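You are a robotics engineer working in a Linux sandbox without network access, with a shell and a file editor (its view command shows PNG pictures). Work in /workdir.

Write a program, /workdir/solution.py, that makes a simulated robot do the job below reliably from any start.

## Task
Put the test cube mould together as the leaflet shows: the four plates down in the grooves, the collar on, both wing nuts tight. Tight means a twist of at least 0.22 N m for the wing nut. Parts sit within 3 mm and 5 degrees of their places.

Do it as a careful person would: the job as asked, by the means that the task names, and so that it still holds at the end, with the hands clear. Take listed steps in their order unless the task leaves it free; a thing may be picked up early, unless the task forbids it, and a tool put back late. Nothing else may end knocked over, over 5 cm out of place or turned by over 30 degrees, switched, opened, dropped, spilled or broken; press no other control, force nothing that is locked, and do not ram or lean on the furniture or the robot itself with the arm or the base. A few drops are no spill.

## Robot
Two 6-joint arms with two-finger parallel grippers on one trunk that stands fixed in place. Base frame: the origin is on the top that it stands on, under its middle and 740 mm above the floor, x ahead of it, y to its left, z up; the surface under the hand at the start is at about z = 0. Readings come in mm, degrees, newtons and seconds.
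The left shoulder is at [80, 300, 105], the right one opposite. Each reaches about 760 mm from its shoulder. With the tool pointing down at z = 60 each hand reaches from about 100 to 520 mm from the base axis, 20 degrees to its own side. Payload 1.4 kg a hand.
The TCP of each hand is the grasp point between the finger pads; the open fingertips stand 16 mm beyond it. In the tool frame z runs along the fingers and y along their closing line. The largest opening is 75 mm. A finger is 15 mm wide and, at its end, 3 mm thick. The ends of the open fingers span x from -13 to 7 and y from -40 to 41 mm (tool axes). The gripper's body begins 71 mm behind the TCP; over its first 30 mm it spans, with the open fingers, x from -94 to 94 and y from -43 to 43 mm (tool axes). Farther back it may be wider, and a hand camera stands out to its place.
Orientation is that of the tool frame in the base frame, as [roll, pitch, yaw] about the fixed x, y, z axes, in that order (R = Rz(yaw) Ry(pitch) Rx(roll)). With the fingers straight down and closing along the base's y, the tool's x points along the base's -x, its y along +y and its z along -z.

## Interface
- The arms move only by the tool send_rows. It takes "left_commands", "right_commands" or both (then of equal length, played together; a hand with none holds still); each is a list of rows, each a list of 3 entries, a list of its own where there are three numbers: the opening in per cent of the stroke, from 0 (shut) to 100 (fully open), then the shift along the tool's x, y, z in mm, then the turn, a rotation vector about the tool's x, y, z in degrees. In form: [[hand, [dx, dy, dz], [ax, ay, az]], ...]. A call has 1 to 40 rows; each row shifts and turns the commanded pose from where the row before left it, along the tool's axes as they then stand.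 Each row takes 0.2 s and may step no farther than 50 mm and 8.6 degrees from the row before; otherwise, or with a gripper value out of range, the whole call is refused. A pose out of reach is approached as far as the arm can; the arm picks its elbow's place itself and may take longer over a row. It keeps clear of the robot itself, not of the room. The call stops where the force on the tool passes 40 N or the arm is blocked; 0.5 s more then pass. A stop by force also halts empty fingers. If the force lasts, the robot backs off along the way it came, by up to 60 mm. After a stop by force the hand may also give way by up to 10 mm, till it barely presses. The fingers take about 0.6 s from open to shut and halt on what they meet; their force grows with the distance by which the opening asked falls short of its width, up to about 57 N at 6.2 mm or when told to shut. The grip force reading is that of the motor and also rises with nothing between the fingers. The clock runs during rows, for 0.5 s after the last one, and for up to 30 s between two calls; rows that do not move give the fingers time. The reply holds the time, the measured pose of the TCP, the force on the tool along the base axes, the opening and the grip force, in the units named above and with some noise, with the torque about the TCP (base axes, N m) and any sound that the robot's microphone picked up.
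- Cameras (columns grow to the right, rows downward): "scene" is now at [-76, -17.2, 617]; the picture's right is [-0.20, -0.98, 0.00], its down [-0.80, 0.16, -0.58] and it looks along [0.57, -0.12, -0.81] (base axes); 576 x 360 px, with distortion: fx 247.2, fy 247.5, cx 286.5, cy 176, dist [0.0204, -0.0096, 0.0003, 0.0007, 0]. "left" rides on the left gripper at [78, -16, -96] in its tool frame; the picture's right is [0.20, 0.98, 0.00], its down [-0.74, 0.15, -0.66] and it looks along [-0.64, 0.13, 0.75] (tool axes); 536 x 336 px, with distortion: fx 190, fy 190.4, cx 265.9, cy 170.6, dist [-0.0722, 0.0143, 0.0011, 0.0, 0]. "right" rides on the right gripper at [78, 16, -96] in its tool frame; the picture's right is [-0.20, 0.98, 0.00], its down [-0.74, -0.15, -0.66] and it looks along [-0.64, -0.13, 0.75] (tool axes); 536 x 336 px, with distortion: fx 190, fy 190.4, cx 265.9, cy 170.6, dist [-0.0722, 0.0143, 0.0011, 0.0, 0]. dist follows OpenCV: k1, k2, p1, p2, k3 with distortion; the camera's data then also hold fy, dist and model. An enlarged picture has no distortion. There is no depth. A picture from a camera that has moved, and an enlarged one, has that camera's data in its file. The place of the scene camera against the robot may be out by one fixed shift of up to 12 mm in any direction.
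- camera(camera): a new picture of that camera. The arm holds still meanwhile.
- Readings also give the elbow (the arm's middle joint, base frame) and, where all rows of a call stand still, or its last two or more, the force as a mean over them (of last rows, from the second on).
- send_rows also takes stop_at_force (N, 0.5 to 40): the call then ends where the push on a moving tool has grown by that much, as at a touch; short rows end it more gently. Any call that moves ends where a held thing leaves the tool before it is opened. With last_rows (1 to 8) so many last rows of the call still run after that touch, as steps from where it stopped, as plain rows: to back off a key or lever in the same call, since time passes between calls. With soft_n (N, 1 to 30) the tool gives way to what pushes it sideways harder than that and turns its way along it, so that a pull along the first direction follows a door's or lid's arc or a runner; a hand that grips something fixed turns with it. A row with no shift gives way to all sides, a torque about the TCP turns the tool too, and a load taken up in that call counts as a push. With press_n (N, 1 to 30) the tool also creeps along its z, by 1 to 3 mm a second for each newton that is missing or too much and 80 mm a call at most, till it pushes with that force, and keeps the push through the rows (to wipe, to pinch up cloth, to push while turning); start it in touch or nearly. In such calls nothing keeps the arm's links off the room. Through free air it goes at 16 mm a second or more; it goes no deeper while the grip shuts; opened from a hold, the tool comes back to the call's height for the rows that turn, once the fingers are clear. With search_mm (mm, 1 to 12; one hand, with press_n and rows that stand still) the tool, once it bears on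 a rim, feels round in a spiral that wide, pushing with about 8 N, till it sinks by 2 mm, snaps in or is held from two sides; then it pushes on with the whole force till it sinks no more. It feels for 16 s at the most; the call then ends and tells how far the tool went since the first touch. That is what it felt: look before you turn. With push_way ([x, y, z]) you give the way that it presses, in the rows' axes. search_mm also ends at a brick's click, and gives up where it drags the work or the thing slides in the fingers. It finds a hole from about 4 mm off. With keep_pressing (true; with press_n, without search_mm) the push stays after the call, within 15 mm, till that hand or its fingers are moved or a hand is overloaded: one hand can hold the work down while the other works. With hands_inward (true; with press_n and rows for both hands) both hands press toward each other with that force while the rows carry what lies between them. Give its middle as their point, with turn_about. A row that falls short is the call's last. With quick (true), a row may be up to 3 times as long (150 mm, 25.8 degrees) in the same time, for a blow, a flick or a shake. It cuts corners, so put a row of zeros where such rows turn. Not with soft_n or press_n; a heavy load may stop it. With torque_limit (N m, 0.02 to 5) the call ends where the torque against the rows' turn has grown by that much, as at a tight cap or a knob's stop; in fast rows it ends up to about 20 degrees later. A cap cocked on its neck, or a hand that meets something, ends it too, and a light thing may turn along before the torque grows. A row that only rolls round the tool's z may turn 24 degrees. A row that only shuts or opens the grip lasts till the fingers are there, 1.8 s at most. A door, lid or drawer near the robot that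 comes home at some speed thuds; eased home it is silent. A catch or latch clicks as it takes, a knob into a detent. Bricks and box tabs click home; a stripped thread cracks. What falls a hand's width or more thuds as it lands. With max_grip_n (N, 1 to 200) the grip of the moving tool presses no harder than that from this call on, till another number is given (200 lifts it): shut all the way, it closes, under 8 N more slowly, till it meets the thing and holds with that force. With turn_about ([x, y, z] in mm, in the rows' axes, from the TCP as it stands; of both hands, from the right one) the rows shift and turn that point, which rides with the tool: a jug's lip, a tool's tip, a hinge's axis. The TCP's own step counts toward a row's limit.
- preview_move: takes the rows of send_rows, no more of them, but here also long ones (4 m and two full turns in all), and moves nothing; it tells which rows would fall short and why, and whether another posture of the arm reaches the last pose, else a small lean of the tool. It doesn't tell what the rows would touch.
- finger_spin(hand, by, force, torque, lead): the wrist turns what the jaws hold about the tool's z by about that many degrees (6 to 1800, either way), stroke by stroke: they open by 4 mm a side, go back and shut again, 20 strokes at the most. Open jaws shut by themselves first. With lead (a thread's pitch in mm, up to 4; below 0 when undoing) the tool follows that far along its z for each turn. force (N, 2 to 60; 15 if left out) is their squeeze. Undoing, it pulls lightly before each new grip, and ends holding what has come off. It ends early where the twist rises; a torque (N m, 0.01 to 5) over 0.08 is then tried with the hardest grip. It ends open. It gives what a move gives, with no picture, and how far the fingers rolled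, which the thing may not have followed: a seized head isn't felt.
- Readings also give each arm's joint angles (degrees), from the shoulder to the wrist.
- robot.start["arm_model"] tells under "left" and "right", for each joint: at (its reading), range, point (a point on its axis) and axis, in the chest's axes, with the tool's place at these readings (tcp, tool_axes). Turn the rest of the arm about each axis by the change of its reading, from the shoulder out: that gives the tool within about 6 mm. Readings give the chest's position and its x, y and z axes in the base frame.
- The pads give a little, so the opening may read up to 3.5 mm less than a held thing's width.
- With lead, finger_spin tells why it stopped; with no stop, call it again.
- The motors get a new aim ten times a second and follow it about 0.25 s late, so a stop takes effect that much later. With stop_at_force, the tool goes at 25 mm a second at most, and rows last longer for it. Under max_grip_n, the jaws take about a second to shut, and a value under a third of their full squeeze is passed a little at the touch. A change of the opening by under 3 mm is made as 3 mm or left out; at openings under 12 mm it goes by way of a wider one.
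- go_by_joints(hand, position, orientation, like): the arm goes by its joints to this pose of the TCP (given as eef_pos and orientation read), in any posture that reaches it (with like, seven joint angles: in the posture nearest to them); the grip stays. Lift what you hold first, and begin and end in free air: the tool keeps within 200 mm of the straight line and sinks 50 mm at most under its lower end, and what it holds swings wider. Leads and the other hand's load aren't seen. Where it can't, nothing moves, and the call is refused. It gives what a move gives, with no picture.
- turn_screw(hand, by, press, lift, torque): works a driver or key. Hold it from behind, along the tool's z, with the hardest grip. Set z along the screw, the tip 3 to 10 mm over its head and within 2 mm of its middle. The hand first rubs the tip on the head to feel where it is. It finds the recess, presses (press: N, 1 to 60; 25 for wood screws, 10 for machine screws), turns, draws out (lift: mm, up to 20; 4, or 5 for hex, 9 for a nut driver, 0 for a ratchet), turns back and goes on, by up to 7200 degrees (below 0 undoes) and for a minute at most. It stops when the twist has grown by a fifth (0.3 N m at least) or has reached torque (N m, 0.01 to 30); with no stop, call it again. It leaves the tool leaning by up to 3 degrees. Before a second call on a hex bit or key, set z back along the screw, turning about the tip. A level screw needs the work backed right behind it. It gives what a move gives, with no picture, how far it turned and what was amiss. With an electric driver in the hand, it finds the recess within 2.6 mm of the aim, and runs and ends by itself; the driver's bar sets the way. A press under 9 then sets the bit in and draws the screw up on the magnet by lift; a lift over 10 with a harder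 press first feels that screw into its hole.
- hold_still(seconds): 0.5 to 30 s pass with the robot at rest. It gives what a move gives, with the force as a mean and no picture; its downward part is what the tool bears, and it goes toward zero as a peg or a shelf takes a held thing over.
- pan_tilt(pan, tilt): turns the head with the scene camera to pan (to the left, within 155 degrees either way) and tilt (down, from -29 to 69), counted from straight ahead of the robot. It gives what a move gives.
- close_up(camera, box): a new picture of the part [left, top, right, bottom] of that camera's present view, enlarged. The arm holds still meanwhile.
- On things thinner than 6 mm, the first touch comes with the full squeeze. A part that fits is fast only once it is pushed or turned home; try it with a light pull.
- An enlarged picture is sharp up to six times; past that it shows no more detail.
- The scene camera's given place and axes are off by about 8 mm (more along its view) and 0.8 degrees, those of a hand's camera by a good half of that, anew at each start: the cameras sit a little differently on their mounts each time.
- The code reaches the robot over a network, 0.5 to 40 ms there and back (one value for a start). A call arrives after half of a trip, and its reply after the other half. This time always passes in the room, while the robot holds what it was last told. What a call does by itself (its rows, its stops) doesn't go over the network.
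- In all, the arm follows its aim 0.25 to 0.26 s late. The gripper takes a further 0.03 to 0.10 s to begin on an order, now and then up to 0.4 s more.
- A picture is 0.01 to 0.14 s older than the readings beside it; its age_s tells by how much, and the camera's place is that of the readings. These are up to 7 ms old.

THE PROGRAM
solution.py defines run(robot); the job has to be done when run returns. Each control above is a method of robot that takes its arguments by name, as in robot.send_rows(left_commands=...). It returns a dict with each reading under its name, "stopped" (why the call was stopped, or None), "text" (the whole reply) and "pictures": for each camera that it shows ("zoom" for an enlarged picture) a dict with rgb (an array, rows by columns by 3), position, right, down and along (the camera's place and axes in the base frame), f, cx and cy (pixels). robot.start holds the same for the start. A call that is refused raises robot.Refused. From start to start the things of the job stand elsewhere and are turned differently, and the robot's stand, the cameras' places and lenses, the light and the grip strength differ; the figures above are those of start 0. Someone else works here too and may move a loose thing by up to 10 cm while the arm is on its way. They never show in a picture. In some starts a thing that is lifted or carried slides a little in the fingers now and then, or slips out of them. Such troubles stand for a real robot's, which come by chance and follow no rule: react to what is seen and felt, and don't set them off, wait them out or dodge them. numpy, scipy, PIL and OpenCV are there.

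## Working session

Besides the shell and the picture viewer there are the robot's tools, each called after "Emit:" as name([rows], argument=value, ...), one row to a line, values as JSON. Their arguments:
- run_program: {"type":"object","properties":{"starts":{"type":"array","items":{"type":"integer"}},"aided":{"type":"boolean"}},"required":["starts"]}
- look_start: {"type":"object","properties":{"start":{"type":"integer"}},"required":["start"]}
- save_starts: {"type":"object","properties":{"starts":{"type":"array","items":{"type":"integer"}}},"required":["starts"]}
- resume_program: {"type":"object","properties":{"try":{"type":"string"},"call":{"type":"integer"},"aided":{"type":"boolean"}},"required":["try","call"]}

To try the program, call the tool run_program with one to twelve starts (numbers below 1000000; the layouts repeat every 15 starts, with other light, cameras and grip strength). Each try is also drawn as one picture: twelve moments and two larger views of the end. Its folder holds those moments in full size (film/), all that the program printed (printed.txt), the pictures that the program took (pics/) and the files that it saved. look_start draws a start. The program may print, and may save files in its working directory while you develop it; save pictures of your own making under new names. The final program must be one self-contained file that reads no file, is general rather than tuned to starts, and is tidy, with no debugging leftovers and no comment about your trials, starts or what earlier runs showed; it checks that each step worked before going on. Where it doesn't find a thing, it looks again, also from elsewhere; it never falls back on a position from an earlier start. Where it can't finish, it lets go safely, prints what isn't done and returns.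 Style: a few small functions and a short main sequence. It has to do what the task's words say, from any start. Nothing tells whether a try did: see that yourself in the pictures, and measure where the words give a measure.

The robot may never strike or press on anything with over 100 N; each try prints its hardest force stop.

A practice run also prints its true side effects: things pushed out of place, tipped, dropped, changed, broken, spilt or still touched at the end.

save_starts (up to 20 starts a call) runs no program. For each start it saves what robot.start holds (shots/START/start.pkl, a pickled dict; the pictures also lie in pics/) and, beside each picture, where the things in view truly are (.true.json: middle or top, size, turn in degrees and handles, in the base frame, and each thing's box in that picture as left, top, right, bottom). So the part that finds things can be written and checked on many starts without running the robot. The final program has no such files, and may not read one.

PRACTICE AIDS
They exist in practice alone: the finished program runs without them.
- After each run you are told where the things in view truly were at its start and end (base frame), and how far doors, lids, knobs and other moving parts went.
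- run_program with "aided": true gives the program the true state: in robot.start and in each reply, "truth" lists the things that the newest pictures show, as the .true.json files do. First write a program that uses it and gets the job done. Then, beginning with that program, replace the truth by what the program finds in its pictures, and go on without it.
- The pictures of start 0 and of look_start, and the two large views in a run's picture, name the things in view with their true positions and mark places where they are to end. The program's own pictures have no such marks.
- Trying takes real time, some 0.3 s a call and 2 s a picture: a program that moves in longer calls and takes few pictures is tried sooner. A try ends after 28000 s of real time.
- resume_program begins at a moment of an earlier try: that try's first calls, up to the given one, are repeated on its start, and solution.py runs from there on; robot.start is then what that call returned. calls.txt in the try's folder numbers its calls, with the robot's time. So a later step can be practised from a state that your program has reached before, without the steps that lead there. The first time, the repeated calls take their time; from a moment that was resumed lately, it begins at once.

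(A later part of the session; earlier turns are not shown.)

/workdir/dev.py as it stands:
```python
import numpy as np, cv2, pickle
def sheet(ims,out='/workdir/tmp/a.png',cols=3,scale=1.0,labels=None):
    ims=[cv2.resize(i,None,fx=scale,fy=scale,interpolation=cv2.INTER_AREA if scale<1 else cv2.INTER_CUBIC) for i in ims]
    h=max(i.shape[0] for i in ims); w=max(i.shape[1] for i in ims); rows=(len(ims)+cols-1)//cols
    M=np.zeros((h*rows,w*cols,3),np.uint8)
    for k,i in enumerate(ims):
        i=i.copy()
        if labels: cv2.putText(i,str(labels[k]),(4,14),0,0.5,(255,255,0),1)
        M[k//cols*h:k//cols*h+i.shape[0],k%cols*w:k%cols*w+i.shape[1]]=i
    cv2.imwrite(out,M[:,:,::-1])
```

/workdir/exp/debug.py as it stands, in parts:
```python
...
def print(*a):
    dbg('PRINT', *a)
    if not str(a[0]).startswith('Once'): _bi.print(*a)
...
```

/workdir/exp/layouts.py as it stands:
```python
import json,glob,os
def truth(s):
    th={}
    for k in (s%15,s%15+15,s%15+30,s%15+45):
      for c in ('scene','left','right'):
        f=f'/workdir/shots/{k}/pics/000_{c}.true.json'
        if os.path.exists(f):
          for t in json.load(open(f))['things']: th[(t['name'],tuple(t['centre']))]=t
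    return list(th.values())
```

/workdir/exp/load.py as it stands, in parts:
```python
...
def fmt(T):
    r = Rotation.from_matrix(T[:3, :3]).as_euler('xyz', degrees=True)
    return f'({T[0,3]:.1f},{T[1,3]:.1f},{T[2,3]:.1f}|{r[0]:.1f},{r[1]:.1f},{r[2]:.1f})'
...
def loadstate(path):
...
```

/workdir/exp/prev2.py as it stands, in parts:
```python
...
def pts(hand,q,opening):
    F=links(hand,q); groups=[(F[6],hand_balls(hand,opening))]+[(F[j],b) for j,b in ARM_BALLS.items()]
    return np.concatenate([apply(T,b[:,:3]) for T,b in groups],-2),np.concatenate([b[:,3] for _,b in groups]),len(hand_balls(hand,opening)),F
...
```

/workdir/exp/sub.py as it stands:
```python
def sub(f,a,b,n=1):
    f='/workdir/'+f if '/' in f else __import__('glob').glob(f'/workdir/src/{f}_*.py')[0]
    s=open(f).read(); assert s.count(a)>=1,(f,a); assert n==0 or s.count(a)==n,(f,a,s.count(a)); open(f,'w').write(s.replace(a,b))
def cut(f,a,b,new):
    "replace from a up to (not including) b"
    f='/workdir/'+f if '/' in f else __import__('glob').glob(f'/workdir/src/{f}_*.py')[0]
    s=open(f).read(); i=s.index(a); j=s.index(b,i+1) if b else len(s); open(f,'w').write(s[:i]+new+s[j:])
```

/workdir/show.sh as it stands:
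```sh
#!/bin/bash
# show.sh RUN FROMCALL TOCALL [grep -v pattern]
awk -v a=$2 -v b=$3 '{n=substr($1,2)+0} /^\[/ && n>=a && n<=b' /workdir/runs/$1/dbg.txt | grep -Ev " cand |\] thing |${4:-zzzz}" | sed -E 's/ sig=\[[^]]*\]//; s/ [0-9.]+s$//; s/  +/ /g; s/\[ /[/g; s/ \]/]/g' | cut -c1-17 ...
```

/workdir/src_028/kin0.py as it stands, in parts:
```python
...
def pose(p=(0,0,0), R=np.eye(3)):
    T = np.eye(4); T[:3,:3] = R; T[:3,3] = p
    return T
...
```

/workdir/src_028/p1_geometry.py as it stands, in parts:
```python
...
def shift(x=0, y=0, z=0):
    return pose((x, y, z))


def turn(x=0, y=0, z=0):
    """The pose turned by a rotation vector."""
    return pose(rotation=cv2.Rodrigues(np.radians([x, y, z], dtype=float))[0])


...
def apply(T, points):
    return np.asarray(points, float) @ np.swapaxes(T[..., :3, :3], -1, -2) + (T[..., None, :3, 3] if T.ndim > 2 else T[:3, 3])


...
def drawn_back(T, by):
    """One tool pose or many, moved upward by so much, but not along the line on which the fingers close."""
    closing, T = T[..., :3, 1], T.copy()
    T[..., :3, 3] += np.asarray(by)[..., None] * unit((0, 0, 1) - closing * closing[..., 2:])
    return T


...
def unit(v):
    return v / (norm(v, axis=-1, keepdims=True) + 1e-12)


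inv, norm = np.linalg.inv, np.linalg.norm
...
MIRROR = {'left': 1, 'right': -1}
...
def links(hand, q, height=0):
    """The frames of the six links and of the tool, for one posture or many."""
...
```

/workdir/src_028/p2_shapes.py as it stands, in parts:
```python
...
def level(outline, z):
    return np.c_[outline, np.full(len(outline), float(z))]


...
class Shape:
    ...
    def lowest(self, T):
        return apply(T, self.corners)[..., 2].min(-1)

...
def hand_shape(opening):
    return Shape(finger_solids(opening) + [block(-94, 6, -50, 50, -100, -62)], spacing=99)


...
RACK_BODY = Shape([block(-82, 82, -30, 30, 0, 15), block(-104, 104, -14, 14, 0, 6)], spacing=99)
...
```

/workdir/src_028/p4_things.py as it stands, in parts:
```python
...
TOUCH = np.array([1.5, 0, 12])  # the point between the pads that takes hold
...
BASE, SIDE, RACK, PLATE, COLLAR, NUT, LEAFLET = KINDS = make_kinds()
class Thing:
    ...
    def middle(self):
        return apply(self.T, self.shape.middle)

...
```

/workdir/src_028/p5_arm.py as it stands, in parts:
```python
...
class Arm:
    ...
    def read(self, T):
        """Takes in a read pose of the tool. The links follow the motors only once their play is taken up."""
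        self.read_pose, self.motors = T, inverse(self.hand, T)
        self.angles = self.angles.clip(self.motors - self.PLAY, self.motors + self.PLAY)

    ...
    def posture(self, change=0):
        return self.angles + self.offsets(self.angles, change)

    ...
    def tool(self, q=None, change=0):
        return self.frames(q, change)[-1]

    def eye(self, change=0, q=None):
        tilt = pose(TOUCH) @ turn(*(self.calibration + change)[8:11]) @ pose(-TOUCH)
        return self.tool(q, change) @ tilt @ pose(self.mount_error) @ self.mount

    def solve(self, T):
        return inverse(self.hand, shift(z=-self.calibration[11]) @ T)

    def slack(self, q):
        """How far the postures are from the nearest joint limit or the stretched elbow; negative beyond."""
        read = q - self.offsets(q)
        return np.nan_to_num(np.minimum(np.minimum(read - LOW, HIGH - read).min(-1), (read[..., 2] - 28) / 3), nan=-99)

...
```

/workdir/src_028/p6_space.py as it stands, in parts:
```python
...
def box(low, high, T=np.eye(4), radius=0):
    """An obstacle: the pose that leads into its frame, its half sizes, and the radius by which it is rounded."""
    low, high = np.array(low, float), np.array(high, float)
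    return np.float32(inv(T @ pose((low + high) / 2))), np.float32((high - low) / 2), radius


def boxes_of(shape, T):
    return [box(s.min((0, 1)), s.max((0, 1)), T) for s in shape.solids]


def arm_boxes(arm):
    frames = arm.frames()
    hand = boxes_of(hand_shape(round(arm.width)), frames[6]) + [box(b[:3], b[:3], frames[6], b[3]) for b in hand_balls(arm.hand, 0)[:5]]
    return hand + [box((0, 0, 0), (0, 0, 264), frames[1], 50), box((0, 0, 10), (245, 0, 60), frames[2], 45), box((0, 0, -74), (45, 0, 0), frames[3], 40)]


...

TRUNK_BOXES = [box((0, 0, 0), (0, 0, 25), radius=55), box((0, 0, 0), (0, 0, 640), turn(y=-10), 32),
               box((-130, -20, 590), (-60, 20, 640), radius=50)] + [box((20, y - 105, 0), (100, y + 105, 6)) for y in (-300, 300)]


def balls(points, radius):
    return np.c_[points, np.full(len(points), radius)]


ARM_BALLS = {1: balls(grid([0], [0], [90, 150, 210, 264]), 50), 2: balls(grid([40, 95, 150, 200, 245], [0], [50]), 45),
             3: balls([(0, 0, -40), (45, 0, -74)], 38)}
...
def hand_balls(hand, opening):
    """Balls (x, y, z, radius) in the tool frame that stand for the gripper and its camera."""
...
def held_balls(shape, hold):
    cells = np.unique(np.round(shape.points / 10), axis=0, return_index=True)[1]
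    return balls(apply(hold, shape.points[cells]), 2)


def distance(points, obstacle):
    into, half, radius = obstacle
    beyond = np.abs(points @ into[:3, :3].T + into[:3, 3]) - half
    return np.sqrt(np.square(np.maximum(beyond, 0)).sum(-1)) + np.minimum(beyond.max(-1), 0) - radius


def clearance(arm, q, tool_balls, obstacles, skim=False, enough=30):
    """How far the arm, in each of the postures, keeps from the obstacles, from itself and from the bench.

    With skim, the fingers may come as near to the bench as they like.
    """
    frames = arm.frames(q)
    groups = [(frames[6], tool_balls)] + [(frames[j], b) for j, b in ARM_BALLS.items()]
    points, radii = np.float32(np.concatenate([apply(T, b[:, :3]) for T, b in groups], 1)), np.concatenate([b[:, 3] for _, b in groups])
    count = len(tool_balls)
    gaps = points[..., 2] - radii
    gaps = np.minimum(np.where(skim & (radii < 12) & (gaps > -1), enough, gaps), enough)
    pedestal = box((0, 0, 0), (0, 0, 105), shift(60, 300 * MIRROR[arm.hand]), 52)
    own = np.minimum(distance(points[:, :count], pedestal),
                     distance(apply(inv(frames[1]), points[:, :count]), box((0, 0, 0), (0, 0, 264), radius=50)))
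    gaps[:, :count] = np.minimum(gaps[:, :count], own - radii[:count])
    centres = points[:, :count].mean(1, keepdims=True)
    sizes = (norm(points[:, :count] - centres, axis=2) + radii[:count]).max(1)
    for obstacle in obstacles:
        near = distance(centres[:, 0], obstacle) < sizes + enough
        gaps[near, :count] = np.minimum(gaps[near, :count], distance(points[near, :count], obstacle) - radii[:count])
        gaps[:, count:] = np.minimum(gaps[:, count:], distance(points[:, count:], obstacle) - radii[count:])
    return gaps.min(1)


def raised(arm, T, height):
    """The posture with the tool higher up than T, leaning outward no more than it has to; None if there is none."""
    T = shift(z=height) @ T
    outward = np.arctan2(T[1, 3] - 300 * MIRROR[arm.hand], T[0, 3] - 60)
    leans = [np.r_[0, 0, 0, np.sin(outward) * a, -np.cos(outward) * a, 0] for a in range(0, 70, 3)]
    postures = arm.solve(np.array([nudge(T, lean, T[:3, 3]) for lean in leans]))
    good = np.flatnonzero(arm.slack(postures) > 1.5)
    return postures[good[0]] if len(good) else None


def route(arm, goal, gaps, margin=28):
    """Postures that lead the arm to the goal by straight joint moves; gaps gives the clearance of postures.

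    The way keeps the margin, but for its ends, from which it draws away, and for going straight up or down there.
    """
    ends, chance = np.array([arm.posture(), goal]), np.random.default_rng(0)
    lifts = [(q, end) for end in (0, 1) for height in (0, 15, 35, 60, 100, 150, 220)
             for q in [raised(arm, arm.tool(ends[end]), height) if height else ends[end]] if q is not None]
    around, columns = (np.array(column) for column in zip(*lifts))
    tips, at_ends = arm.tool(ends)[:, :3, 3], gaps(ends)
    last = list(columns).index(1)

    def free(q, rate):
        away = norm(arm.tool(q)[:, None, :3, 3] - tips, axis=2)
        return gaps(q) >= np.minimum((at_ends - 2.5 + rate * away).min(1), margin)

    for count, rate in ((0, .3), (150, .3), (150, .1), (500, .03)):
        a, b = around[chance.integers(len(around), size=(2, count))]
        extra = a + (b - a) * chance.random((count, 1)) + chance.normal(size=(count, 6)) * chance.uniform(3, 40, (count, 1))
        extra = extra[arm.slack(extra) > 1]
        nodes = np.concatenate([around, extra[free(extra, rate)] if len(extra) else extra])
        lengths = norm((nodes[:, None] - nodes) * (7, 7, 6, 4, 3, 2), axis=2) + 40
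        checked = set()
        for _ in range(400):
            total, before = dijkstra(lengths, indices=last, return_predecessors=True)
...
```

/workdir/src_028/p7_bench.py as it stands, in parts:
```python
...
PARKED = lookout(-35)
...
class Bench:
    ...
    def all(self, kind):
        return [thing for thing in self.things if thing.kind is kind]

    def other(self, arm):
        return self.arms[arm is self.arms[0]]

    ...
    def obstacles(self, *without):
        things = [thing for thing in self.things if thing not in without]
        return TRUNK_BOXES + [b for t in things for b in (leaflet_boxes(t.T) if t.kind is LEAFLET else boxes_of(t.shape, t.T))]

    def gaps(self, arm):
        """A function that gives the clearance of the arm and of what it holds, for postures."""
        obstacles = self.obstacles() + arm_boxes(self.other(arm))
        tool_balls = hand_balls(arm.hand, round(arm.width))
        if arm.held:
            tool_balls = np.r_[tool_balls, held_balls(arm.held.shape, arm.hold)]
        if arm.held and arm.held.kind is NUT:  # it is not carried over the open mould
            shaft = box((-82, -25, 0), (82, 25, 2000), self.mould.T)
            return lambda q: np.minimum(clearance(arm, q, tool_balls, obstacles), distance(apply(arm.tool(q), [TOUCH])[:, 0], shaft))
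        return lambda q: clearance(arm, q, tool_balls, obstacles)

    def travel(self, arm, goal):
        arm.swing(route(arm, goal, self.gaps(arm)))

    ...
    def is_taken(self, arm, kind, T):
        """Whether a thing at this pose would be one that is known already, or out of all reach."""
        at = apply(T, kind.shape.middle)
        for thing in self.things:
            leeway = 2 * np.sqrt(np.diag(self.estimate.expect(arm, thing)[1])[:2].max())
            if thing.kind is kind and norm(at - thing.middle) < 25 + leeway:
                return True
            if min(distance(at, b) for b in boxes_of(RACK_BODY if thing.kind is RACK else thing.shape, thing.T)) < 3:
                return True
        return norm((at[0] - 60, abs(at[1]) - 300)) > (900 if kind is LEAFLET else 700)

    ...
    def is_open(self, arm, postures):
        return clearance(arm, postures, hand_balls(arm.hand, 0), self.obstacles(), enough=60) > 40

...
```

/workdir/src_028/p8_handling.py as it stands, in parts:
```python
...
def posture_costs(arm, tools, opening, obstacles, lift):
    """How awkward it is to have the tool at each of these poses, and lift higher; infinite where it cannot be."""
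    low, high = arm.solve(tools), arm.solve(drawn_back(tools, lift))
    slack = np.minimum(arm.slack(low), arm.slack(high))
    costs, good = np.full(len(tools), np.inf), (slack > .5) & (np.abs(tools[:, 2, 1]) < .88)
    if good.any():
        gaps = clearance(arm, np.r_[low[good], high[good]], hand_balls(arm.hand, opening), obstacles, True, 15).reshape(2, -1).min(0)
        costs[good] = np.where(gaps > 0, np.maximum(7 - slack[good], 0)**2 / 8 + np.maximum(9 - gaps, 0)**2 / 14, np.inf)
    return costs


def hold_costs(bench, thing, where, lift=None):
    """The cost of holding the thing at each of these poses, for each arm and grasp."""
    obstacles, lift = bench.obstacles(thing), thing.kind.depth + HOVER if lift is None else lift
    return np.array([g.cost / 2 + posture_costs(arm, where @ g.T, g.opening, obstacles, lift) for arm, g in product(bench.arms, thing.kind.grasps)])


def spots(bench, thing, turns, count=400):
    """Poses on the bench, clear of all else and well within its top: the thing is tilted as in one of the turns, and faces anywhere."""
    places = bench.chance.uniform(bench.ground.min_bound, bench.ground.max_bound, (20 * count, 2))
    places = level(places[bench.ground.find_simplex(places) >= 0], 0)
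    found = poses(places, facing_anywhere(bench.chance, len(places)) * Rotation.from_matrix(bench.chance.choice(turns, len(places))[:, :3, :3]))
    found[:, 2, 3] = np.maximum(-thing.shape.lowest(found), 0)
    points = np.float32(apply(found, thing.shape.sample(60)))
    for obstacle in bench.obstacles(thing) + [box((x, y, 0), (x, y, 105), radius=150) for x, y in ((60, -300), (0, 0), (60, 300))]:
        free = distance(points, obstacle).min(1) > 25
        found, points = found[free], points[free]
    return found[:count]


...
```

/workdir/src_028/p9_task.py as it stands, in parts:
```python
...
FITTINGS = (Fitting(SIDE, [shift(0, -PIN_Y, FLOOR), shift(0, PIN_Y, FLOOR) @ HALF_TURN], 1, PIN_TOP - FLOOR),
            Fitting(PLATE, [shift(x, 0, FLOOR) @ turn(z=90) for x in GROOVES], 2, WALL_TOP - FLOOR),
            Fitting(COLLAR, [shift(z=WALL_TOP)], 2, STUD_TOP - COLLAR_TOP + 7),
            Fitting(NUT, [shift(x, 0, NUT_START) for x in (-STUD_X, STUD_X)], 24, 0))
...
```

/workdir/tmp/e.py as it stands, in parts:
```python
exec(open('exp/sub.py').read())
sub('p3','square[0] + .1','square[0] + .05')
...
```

```bash
cd /workdir && python3 - <<'E'
exec(open('exp/sub.py').read())
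sub('p6','''def arm_boxes(arm):
    frames = arm.frames()
    hand = boxes_of(hand_shape(round(arm.width)), frames[6]) + [box(b[:3], b[:3], frames[6], b[3]) for b in hand_balls(arm.hand, 0)[:5]]
    return hand + [box((0, 0, 0), (0, 0, 264), frames[1], 50), box((0, 0, 10), (245, 0, 60), frames[2], 45), box((0, 0, -74), (45, 0, 0), frames[3], 40)]
''','''def post(height, radius, T=np.eye(4)):
    return box((0, 0, 0), (0, 0, height), T, radius)


def arm_boxes(arm):
    frames = arm.frames()
    hand = boxes_of(hand_shape(round(arm.width)), frames[6]) + [box(b[:3], b[:3], frames[6], b[3]) for b in hand_balls(arm.hand, 0)[:5]]
    return hand + [post(264, 72, frames[1]), box((0, 0, 10), (245, 0, 60), frames[2], 45), box((0, 0, -74), (45, 0, 0), frames[3], 40)]
''')
sub('p6','''TRUNK_BOXES = [box((0, 0, 0), (0, 0, 25), radius=55), box((0, 0, 0), (0, 0, 640), turn(y=-10), 32),
               box((-130, -20, 590), (-60, 20, 640), radius=50)] + [box((20, y - 105, 0), (100, y + 105, 6)) for y in (-300, 300)]
''','''TRUNK_BOXES = [post(25, 58), post(640, 37, turn(y=-10)), box((-130, -20, 590), (-60, 20, 640), radius=50),
               box((20, -405, 0), (100, -195, 6)), box((20, 195, 0), (100, 405, 6))]
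PEDESTALS = {hand: post(105, 64, shift(60, 300 * side)) for hand, side in MIRROR.items()}
OTHER = dict(zip(MIRROR, reversed(MIRROR)))
''')
sub('p6','''    pedestal = box((0, 0, 0), (0, 0, 105), shift(60, 300 * MIRROR[arm.hand]), 52)
    own = np.minimum(distance(points[:, :count], pedestal),
                     distance(apply(inv(frames[1]), points[:, :count]), box((0, 0, 0), (0, 0, 264), radius=50)))
    gaps[:, :count] = np.minimum(gaps[:, :count], own - radii[:count])
''','''    local = apply(inv(frames[1]), points[:, :count])
    own = np.min([distance(points[:, :count], PEDESTALS[arm.hand]), distance(local, post(264, 50)), distance(local, post(0, 68))], 0)
    gaps[:, :count] = np.minimum(gaps[:, :count], own - radii[:count])
''')
sub('p6','''    for obstacle in obstacles:
        near =''','''    for obstacle in obstacles + [PEDESTALS[OTHER[arm.hand]]]:
        near =''')
sub('p6','def route(arm, goal, gaps, margin=28):','def route(arm, goal, gaps, chance, margin=28):')
sub('p6','''    ends, chance = np.array([arm.posture(), goal]), np.random.default_rng(0)
''','''    ends = np.array([arm.posture(), goal])
''')
sub('p7','route(arm, goal, self.gaps(arm))','route(arm, goal, self.gaps(arm), self.chance)')
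sub('p8','''    if good.any():
        gaps = clearance(arm, np.r_[low[good], high[good]], hand_balls(arm.hand, opening), obstacles, True, 15)''','''    if good.any():
        obstacles = obstacles + [post(264, 72, links(OTHER[arm.hand], PARKED)[1])]
        gaps = clearance(arm, np.r_[low[good], high[good]], hand_balls(arm.hand, opening), obstacles, True, 15)''')
sub('p8',"[box((x, y, 0), (x, y, 105), radius=150) for x, y in","[post(105, 150, shift(x, y)) for x, y in")
E
python3 - <<'E'
exec(open('exp/load.py').read())
b=loadstate('028_start38/states/0130_*'); arm=b.arms[0]
f=FITTINGS[0]; T=b.mould.level@f.seats[1]@shift(z=31)@inv(arm.hold)
goal=raised(arm,pose(70*unit(T[:3,0]*(1,1,0)))@T,25); g=b.gaps(arm); print(arm.posture(),goal,g(np.array([arm.posture(),goal])),[(t.kind.name,t.middle.round()) for t in b.things])
for s in range(6):
    t0=time.time()
    try: r=route(arm,goal,g,np.random.default_rng(s)); print(len(r),np.array(r).round())
    except Trouble as t: print(t)
    print(time.time()-t0)
b=loadstate('028_start39/states/0369_nut*'); arm=b.arms[0]; nut=min(b.all(NUT),key=lambda t:t.T[0,3])
c=hold_costs(b,nut,nut.level[None])[:,0].reshape(2,-1); print(c.round(1))
E
```

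```text
[132.15 -10.79 124.5   65.09  89.73  31.3 ] [ 19.77   0.53 108.88  71.43  90.34  94.68] [30.   23.74] [('base', array([349., 226.,  44.])), ('nut', array([147., 122.,   8.])), ('collar', array([288., 432.,  10.])), ('rack', array([478., 431.,   7.])), ('nut', array([161., 301.,   8.])), ('leaflet', array([-70., 488., 133.])), ('plate', array([525., 478.,  29.])), ('plate', array([493., 447.,  29.])), ('plate', array([461., 417.,  29.])), ('plate', array([430., 386.,  29.]))]
the left arm finds no free way
28.0221951007843
the left arm finds no free way
29.028536558151245
the left arm finds no free way
27.829218864440918
3 [[114. -38. 110.  84.  62.  57.]
 [ 88. -36. 107.  76.  87.  49.]
 [ 20.   1. 109.  71.  90.  95.]]
13.917791604995728
4 [[138. -17. 118.  72.  73.  17.]
 [108. -40. 109.  83.  78.  47.]
 [ 70. -20. 110.  83.  93.  53.]
 [ 20.   1. 109.  71.  90.  95.]]
14.511555194854736
4 [[132. -31. 120.  82.  93.  75.]
 [ 74. -18.  96.  83.  91.  61.]
 [ 20.   0. 101.  79.  90.  95.]
 [ 20.   1. 109.  71.  90.  95.]]
6.785008430480957
[[inf inf inf inf inf inf inf inf inf inf inf inf inf inf inf inf inf inf inf inf inf inf inf inf inf inf inf inf inf inf inf inf inf inf inf inf inf inf inf inf inf inf inf inf inf inf inf inf inf
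  inf inf inf inf inf]
 [inf inf inf inf inf inf inf inf inf inf inf inf inf inf inf inf inf inf inf inf inf inf inf inf inf inf inf inf inf inf inf inf inf inf inf inf inf inf inf inf inf inf inf inf inf inf inf inf inf
  inf inf inf inf inf]]
```

```bash
cd /workdir && ./show.sh 028_start39 372 379 | head -20; grep -E "PLAN|pick" runs/025_start9/dbg.txt | grep -i nut | head; python3 - <<'E'
__name__='x'; exec(open('exp/prev2.py').read())
b=loadstate('028_start39/states/0369_nut*'); nut=min(b.all(NUT),key=lambda t:t.T[0,3]); print(fmt(nut.level),[(t.kind.name,t.middle.round()) for t in b.things], fmt(b.mould.T))
for arm in b.arms:
  print(arm.calibration[:6])
  for i,g in enumerate(NUT.grasps):
    T=nut.level@g.T; qs=arm.solve(np.array([T,drawn_back(T,28)]))
    if arm.slack(qs).min()<.5 or hand_shape(g.opening).lowest(T)<-1.5: continue
    out={}
    for q in qs:
        h=arm.hand; P,R,n,F=pts(h,q,g.opening); o=OTHER[h]
        G={k:(distance(P,bb)-R) for k,bb in dict(foot=TRUNK_BOXES[0],mast=TRUNK_BOXES[1],oped=PEDESTALS[o]).items()}
        G['ped']=(distance(P[:n],PEDESTALS[h])-R[:n]); G['things']=np.min([distance(P,bb)-R for bb in b.obstacles(nut)[5:]],0)
        for k,v in G.items(): out[k]=min(out.get(k,(99,0)),(round(v.min()),int(v.argmin())))
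    print(arm.hand,i,qs[0].round(),out)
E
```

```text
[372 t1072] grip left 52 -> 51.4 force 0.1
[374 t1084] swing left n=1 to [84.9 -12.4 120.3 60.4 85.9 -19.] miss [-0.3 0. 1. -0.8 -0.9 0.1]
[375 t1084] fit#186 nut sc=0.62 su=2 (77.0,59.3,8.9|90.5,2.4,165.4) d=[-0.7 -1.4 0.7 -0.1 0.4 -0.3]
[376 t1090] text: send_rows left hand out of reach, approached as far as the arm can: row 24 (row 24: the arm would meet the robot's body; short by 10.0 mm and 0.0 degree
[376 t1090] TROUBLE the left arm fell short of its aim
[376 t1090] PRINT Once more: the left arm fell short of its aim
[376 t1090] PLAN 3.9 pick left nut(77.3,60.5,8.2|90.3,2.4,165.5) g15
[377 t1093] grip left 52 -> 51.4 force 0.0
[378 t1093] REFUSED go_by_joints it found no way there; nothing moved
[378 t1093] PRINT Giving up: it found no way there; nothing moved. Not done: 2 x nut, tightening the nuts
[379 t1093] REFUSED go_by_joints it found no way there; nothing moved
[379 t1093] Traceback (most recent call last):
[379 t1093] cal left [-1.6 0.4 -1.1 4.8 -0.2 0.1 0.3 0.2 0.2 0.1 -0. -1.8 -0. 0. 0.1 0.1 0.1 -0.] gap [0.3 2.5 1.6 7.1 3.2 5.]
[379 t1093] cal right [0.5 0.3 -0.9 1.6 -1.5 -1.1 -0. 0. -0.2 0.1 -0.6 -1.9 0. 0. -0.1 -0.3 0. -0.] gap [0.2 2. 1.2 3.9 3.9 1.9]
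[379 t1093] real
(77.7,60.7,8.2|90.3,0.0,165.7) [('base', array([ 263., -170.,   44.])), ('nut', array([81., 72.,  8.])), ('nut', array([225., -47.,   8.])), ('leaflet', array([641., -51., 132.])), ('rack', array([ 235., -386.,    7.]))] (262.9,-169.5,-0.0|0.1,0.2,13.9)
[-1.55  0.47 -1.06  4.83 -0.24  0.07]
left 13 [ 67. -44. 168.  12.  62. -26.] {'foot': (36, 9), 'mast': (58, 9), 'oped': (99, 0), 'ped': (-5, 0), 'things': (99, 0)}
left 14 [ 75. -33. 157.  21.  72. -24.] {'foot': (34, 21), 'mast': (39, 53), 'oped': (99, 0), 'ped': (-1, 0), 'things': (99, 0)}
left 15 [ 81. -20. 146.  31.  80. -21.] {'foot': (25, 45), 'mast': (17, 53), 'oped': (99, 0), 'ped': (9, 0), 'things': (99, 0)}
left 16 [ 85.  -8. 135.  41.  86. -19.] {'foot': (10, 53), 'mast': (0, 53), 'oped': (99, 0), 'ped': (25, 0), 'things': (99, 0)}
left 17 [ 88.   5. 124.  52.  90. -16.] {'foot': (-11, 53), 'mast': (-12, 53), 'oped': (99, 0), 'ped': (49, 0), 'things': (99, 0)}
left 18 [ 90.  17. 113.  63.  93. -14.] {'foot': (-30, 53), 'mast': (-18, 53), 'oped': (99, 0), 'ped': (78, 0), 'things': (99, 0)}
left 19 [ 91.  30. 102.  74.  96. -12.] {'foot': (-44, 53), 'mast': (-20, 53), 'oped': (99, 0), 'ped': (99, 0), 'things': (99, 0)}
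left 20 [92. 42. 92. 85. 98. -9.] {'foot': (-48, 54), 'mast': (-23, 54), 'oped': (95, 69), 'ped': (99, 0), 'things': (80, 71)}
[ 0.44  0.34 -0.92  1.55 -1.45 -1.1 ]
right 21 [ 90.   5. 131.   5.  99.  11.] {'foot': (-23, 0), 'mast': (-1, 0), 'oped': (99, 0), 'ped': (99, 0), 'things': (99, 0)}
right 22 [ 88.  13. 116.  25.  95.  11.] {'foot': (-14, 0), 'mast': (-4, 0), 'oped': (95, 57), 'ped': (99, 0), 'things': (94, 61)}
right 23 [87. 23. 99. 44. 93. 11.] {'foot': (3, 0), 'mast': (-6, 0), 'oped': (74, 57), 'ped': (99, 0), 'things': (85, 61)}
right 24 [86. 36. 81. 63. 90. 10.] {'foot': (22, 0), 'mast': (-1, 0), 'oped': (57, 57), 'ped': (99, 0), 'things': (72, 61)}
right 25 [85. 51. 59. 82. 88.  9.] {'foot': (37, 14), 'mast': (13, 0), 'oped': (23, 71), 'ped': (99, 0), 'things': (56, 61)}
```

```bash
cd /workdir && cat > exp/prev5.py <<'E'
__name__='x'; exec(open('exp/prev2.py').read())
from scipy.optimize import minimize
groups=np.r_[0,1,1,2,3,4,4,4,4,[5]*12,[6]*16,[7]*8,[8]*8,[9]*8,[10]*4,[11]*5,[12]*2]
gn='cam boom body wrist jaw tips mid f23 f36 f58 upper fore w3'.split()
S=[(x,x['k'],1) for x in D if x['why'] and x['k']>0]+[(x,k,0) for x in D for k in range(x['k']) if k in (x['k']-1,x['k']-2,x['k']-5) or (k%6==0 and k<x['k']-5)]
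Ps,Ls,Rs,Os=[],[],[],[]
for x,k,y in S:
    P,R,n,F=pts(x['hand'],x['qs'][k],x['opening']); s=np.array([1,MIRROR[x['hand']],1])
    Ps.append(P*s); Ls.append(apply(inv(F[1]),P)*s); Os.append(apply(inv(links(OTHER[x['hand']],x['other'])[1]),P)*s)
Ps,Ls,Os,Y=np.float32(Ps),np.float32(Ls),np.float32(Os),np.array([s[2] for s in S]); print(Ps.shape,len(groups))
names='foot mast ped shoulder upper oped oupper'.split()
def raw(p):
    G=[distance(Ps,post(25+p[0],55)),distance(Ps,post(640,32,shift(p[1])@turn(y=-10+p[2]/5))),distance(Ps,post(105+p[3],52,shift(60,300))),distance(Ls,post(0,50,shift(p[4],0,p[5]))),
       distance(Ls,post(264,50,shift(p[6]))),distance(Ps,post(105+p[3],52,shift(60,-300))),distance(Os,post(264,50,shift(p[6])))]
    G=np.array(G)-R; G[2:5,:,n:]=999
    return np.minimum.reduceat(G,np.flatnonzero(np.diff(groups,prepend=-1)),2)
def fit(G):
    def f(v):
        g=G-v[:7,None,None]-v[7:]; w=np.exp(-(g-g.min((0,2),keepdims=True))/2); w/=w.sum((0,2),keepdims=True); m=(w*g).sum((0,2)); z=np.where(Y,m,-m)/4; W=np.where(Y,4,1)
        d=W/(1+np.exp(-z.clip(-30,30)))*np.where(Y,1,-1)/4
        return (W*np.logaddexp(0,z)).sum()+.01*v@v, -np.r_[(w*d[:,None]).sum((1,2)),(w*d[:,None]).sum((0,1))]+.02*v
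    r=minimize(f,np.zeros(20),jac=True,method='L-BFGS-B'); return r.fun,r.x
p=np.zeros(7); best,v=fit(raw(p)); print(best)
for step in (16,8):
  for i in range(7):
    for s in (step,-step):
        while True:
            q=p.copy(); q[i]+=s; c,u=fit(raw(q))
            if c<best-3: p,best,v=q,c,u
            else: break
  print(best,p)
print(dict(zip(names+gn,v.round())))
m=(raw(p)-v[:7,None,None]-v[7:]).min((0,2)); print(np.percentile(m[Y==1],[1,10,50,90,97,99,100]))
E
python3 - < exp/prev5.py
```

```text
(7849, 72, 3) 72
3461.802762994622
3205.336513964898 [  0.   0. -16. -48.  48.  32. -16.]
3135.706118425579 [  0.   8. -24. -40.  48.  32. -16.]
{'foot': np.float64(4.0), 'mast': np.float64(-16.0), 'ped': np.float64(7.0), 'shoulder': np.float64(-42.0), 'upper': np.float64(0.0), 'oped': np.float64(16.0), 'oupper': np.float64(-9.0), 'cam': np.float64(-5.0), 'boom': np.float64(-20.0), 'body': np.float64(-0.0), 'wrist': np.float64(-1.0), 'jaw': np.float64(17.0), 'tips': np.float64(-8.0), 'mid': np.float64(-7.0), 'f23': np.float64(-12.0), 'f36': np.float64(-16.0), 'f58': np.float64(-10.0), 'fore': np.float64(-8.0), 'w3': np.float64(20.0)}
[-28.95 -18.6   -5.27   6.1   15.84  20.5   28.85]
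```

```bash
cd /workdir && python3 - <<'E'
exec(open('exp/sub.py').read())
sub('p6','post(264, 72, frames[1])','post(264, 62, frames[1])')
cut('p6','TRUNK_BOXES = [','\n\ndef balls','''PEDESTALS = {hand: post(105, 56, shift(60, 300 * side)) for hand, side in MIRROR.items()}
FEET = [box((20, y - 105, 0), (100, y + 105, 6)) for y in (-300, 300)]
MAST = [post(25, 55), post(640, 32, turn(y=-10)), box((-130, -20, 590), (-60, 20, 640), radius=50)]
OTHER = dict(zip(MIRROR, reversed(MIRROR)))
''')
cut('p6','def distance(points, obstacle):','def raised(','''def distances(points, obstacles):
    """How far each point is from each obstacle, with the obstacles along the last axis."""
    into, half, radius = (np.float32(column) for column in zip(*obstacles))
    x, y, z = (np.abs(points @ into[:, k, :3].T + into[:, k, 3]) - half[:, k] for k in range(3))
    outside = np.sqrt(np.maximum(x, 0)**2 + np.maximum(y, 0)**2 + np.maximum(z, 0)**2)
    return outside + np.minimum(np.maximum(np.maximum(x, y), z), 0) - radius


def distance(points, *obstacles):
    return distances(points, obstacles).min(-1)


def clearances(arm, q, tool_balls, obstacles, body=(), enough=30):
    """How far the arm, in each of the postures, keeps from the bench, from the obstacles, and from the robot's own body."""
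    frames, count = arm.frames(q), len(tool_balls)
    groups = [(frames[6], tool_balls)] + [(frames[j], b) for j, b in ARM_BALLS.items()]
    points, radii = np.float32(np.concatenate([apply(T, b[:, :3]) for T, b in groups], 1)), np.concatenate([b[:, 3] for _, b in groups])
    hand, centres = points[:, :count], points[:, :count].mean(1, keepdims=True)
    sizes = (norm(hand - centres, axis=2) + radii[:count]).max(1, keepdims=True)

    def from_all(boxes, hand_only=()):
        gaps, boxes = (distance(points[:, count:], *boxes) - radii[count:]).min(1, initial=enough), boxes + list(hand_only)
        near = distances(centres[:, 0], boxes) < sizes + enough
        for k in np.flatnonzero(near.any(0)):
            gaps[near[:, k]] = np.minimum(gaps[near[:, k]], (distance(hand[near[:, k]], boxes[k]) - radii[:count]).min(1))
        return gaps

    upper_arm = (distance(apply(inv(frames[1]), hand), post(264, 48)) - radii[:count]).min(1)
    own = np.minimum(from_all(MAST + [PEDESTALS[OTHER[arm.hand]], *body], [PEDESTALS[arm.hand]]), upper_arm)
    return (points[..., 2] - radii + (radii < 12)).min(1), from_all(obstacles + FEET), own


''')
sub('p6','''def route(arm, goal, gaps, chance, margin=28):
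    """Postures that lead the arm to the goal by straight joint moves; gaps gives the clearance of postures.

    The way keeps the margin, but for its ends''','''def route(arm, goal, gaps, chance):
    """Postures that lead the arm to the goal by straight joint moves; gaps gives the clearance of postures.

    The way keeps as wide a margin as it can, but for its ends''')
sub('p6','''    for count, rate in ((0, .3), (150, .3), (150, .1), (500, .03)):''','''    for count, rate, margin in ((0, .3, 28), (150, .3, 28), (150, .1, 28), (300, .1, 20), (500, .03, 14), (800, .03, 9)):''')
sub('p7','return TRUNK_BOXES + [b for t','return [b for t')
cut('p7','        obstacles = self.obstacles() + arm_boxes','    def travel(','''        obstacles, body = self.obstacles(), arm_boxes(self.other(arm))
        tool_balls = hand_balls(arm.hand, round(arm.width))
        if arm.held:
            tool_balls = np.r_[tool_balls, held_balls(arm.held.shape, arm.hold)]

        def gaps(q):
            found = np.min(clearances(arm, q, tool_balls, obstacles, body), 0)
            if arm.held and arm.held.kind is NUT:  # it is not carried over the open mould
                return np.minimum(found, distance(apply(arm.tool(q), [TOUCH])[:, 0], box((-82, -25, 0), (82, 25, 2000), self.mould.T)))
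            return found

        return gaps

''')
sub('p7','return clearance(arm, postures, hand_balls(arm.hand, 0), self.obstacles(), enough=60) > 40','return np.min(clearances(arm, postures, hand_balls(arm.hand, 0), self.obstacles(), enough=60), 0) > 40')
sub('p7','if min(distance(at, b) for b in boxes_of(RACK_BODY if thing.kind is RACK else thing.shape, thing.T)) < 3:','if distance(at, *boxes_of(RACK_BODY if thing.kind is RACK else thing.shape, thing.T)) < 3:')
cut('p8','        obstacles = obstacles + [post(264, 72','    return costs','''        parked = [post(264, 62, links(OTHER[arm.hand], PARKED)[1])]
        found = clearances(arm, np.r_[low[good], high[good]], hand_balls(arm.hand, opening), obstacles, parked, 20)
        floor, things, own = np.reshape(found, (3, 2, -1)).min(1)
        gaps = np.minimum(things, (own + 6) / 2.8)  # the robot's own idea of its body is known only roughly
        costs[good] = np.where((gaps > 0) & (floor > 0), np.maximum(7 - slack[good], 0)**2 / 8 + np.maximum(9 - gaps, 0)**2 / 14, np.inf)
''')
sub('p8','''    for obstacle in obstacles:
        gap = distance(points''','''    for obstacle in obstacles + FEET + MAST + list(PEDESTALS.values()):
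        gap = distance(points''')
E
grep -n "clearance(" src/p*.py exp/debug.py; python3 - <<'E'
exec(open('exp/load.py').read())
b=loadstate('028_start38/states/0130_*'); arm=b.arms[0]
f=FITTINGS[0]; T=b.mould.level@f.seats[1]@shift(z=31)@inv(arm.hold)
goal=raised(arm,pose(70*unit(T[:3,0]*(1,1,0)))@T,25); g=b.gaps(arm)
for s in range(8):
    t0=time.time()
    try: r=route(arm,goal,g,np.random.default_rng(s)); print(len(r),min(g(np.linspace(a,c,40)).min() for a,c in zip([arm.posture()]+r,r)),end=' ')
    except Trouble as t: print(t)
    print(time.time()-t0)
b=loadstate('028_start39/states/0369_nut*'); arm=b.arms[0]; nut=min(b.all(NUT),key=lambda t:t.T[0,3])
c=hold_costs(b,nut,nut.level[None])[:,0].reshape(2,-1); print([(h,i,c[h,i].round(1)) for h,i in np.argwhere(np.isfinite(c))])
E
```

```text
3 21.661407470703125 4.749529123306274
3 23.738895416259766 0.8417162895202637
3 23.738895416259766 2.9779880046844482
3 23.738895416259766 1.311539649963379
4 23.738895416259766 3.414499282836914
4 23.738895416259766 1.6896946430206299
3 23.738895416259766 1.9388885498046875
3 23.738895416259766 3.5572102069854736
[(np.int64(0), np.int64(14), np.float64(4.1)), (np.int64(0), np.int64(15), np.float64(2.7)), (np.int64(0), np.int64(16), np.float64(3.2)), (np.int64(1), np.int64(23), np.float64(5.6)), (np.int64(1), np.int64(24), np.float64(3.8)), (np.int64(1), np.int64(25), np.float64(7.1))]
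```

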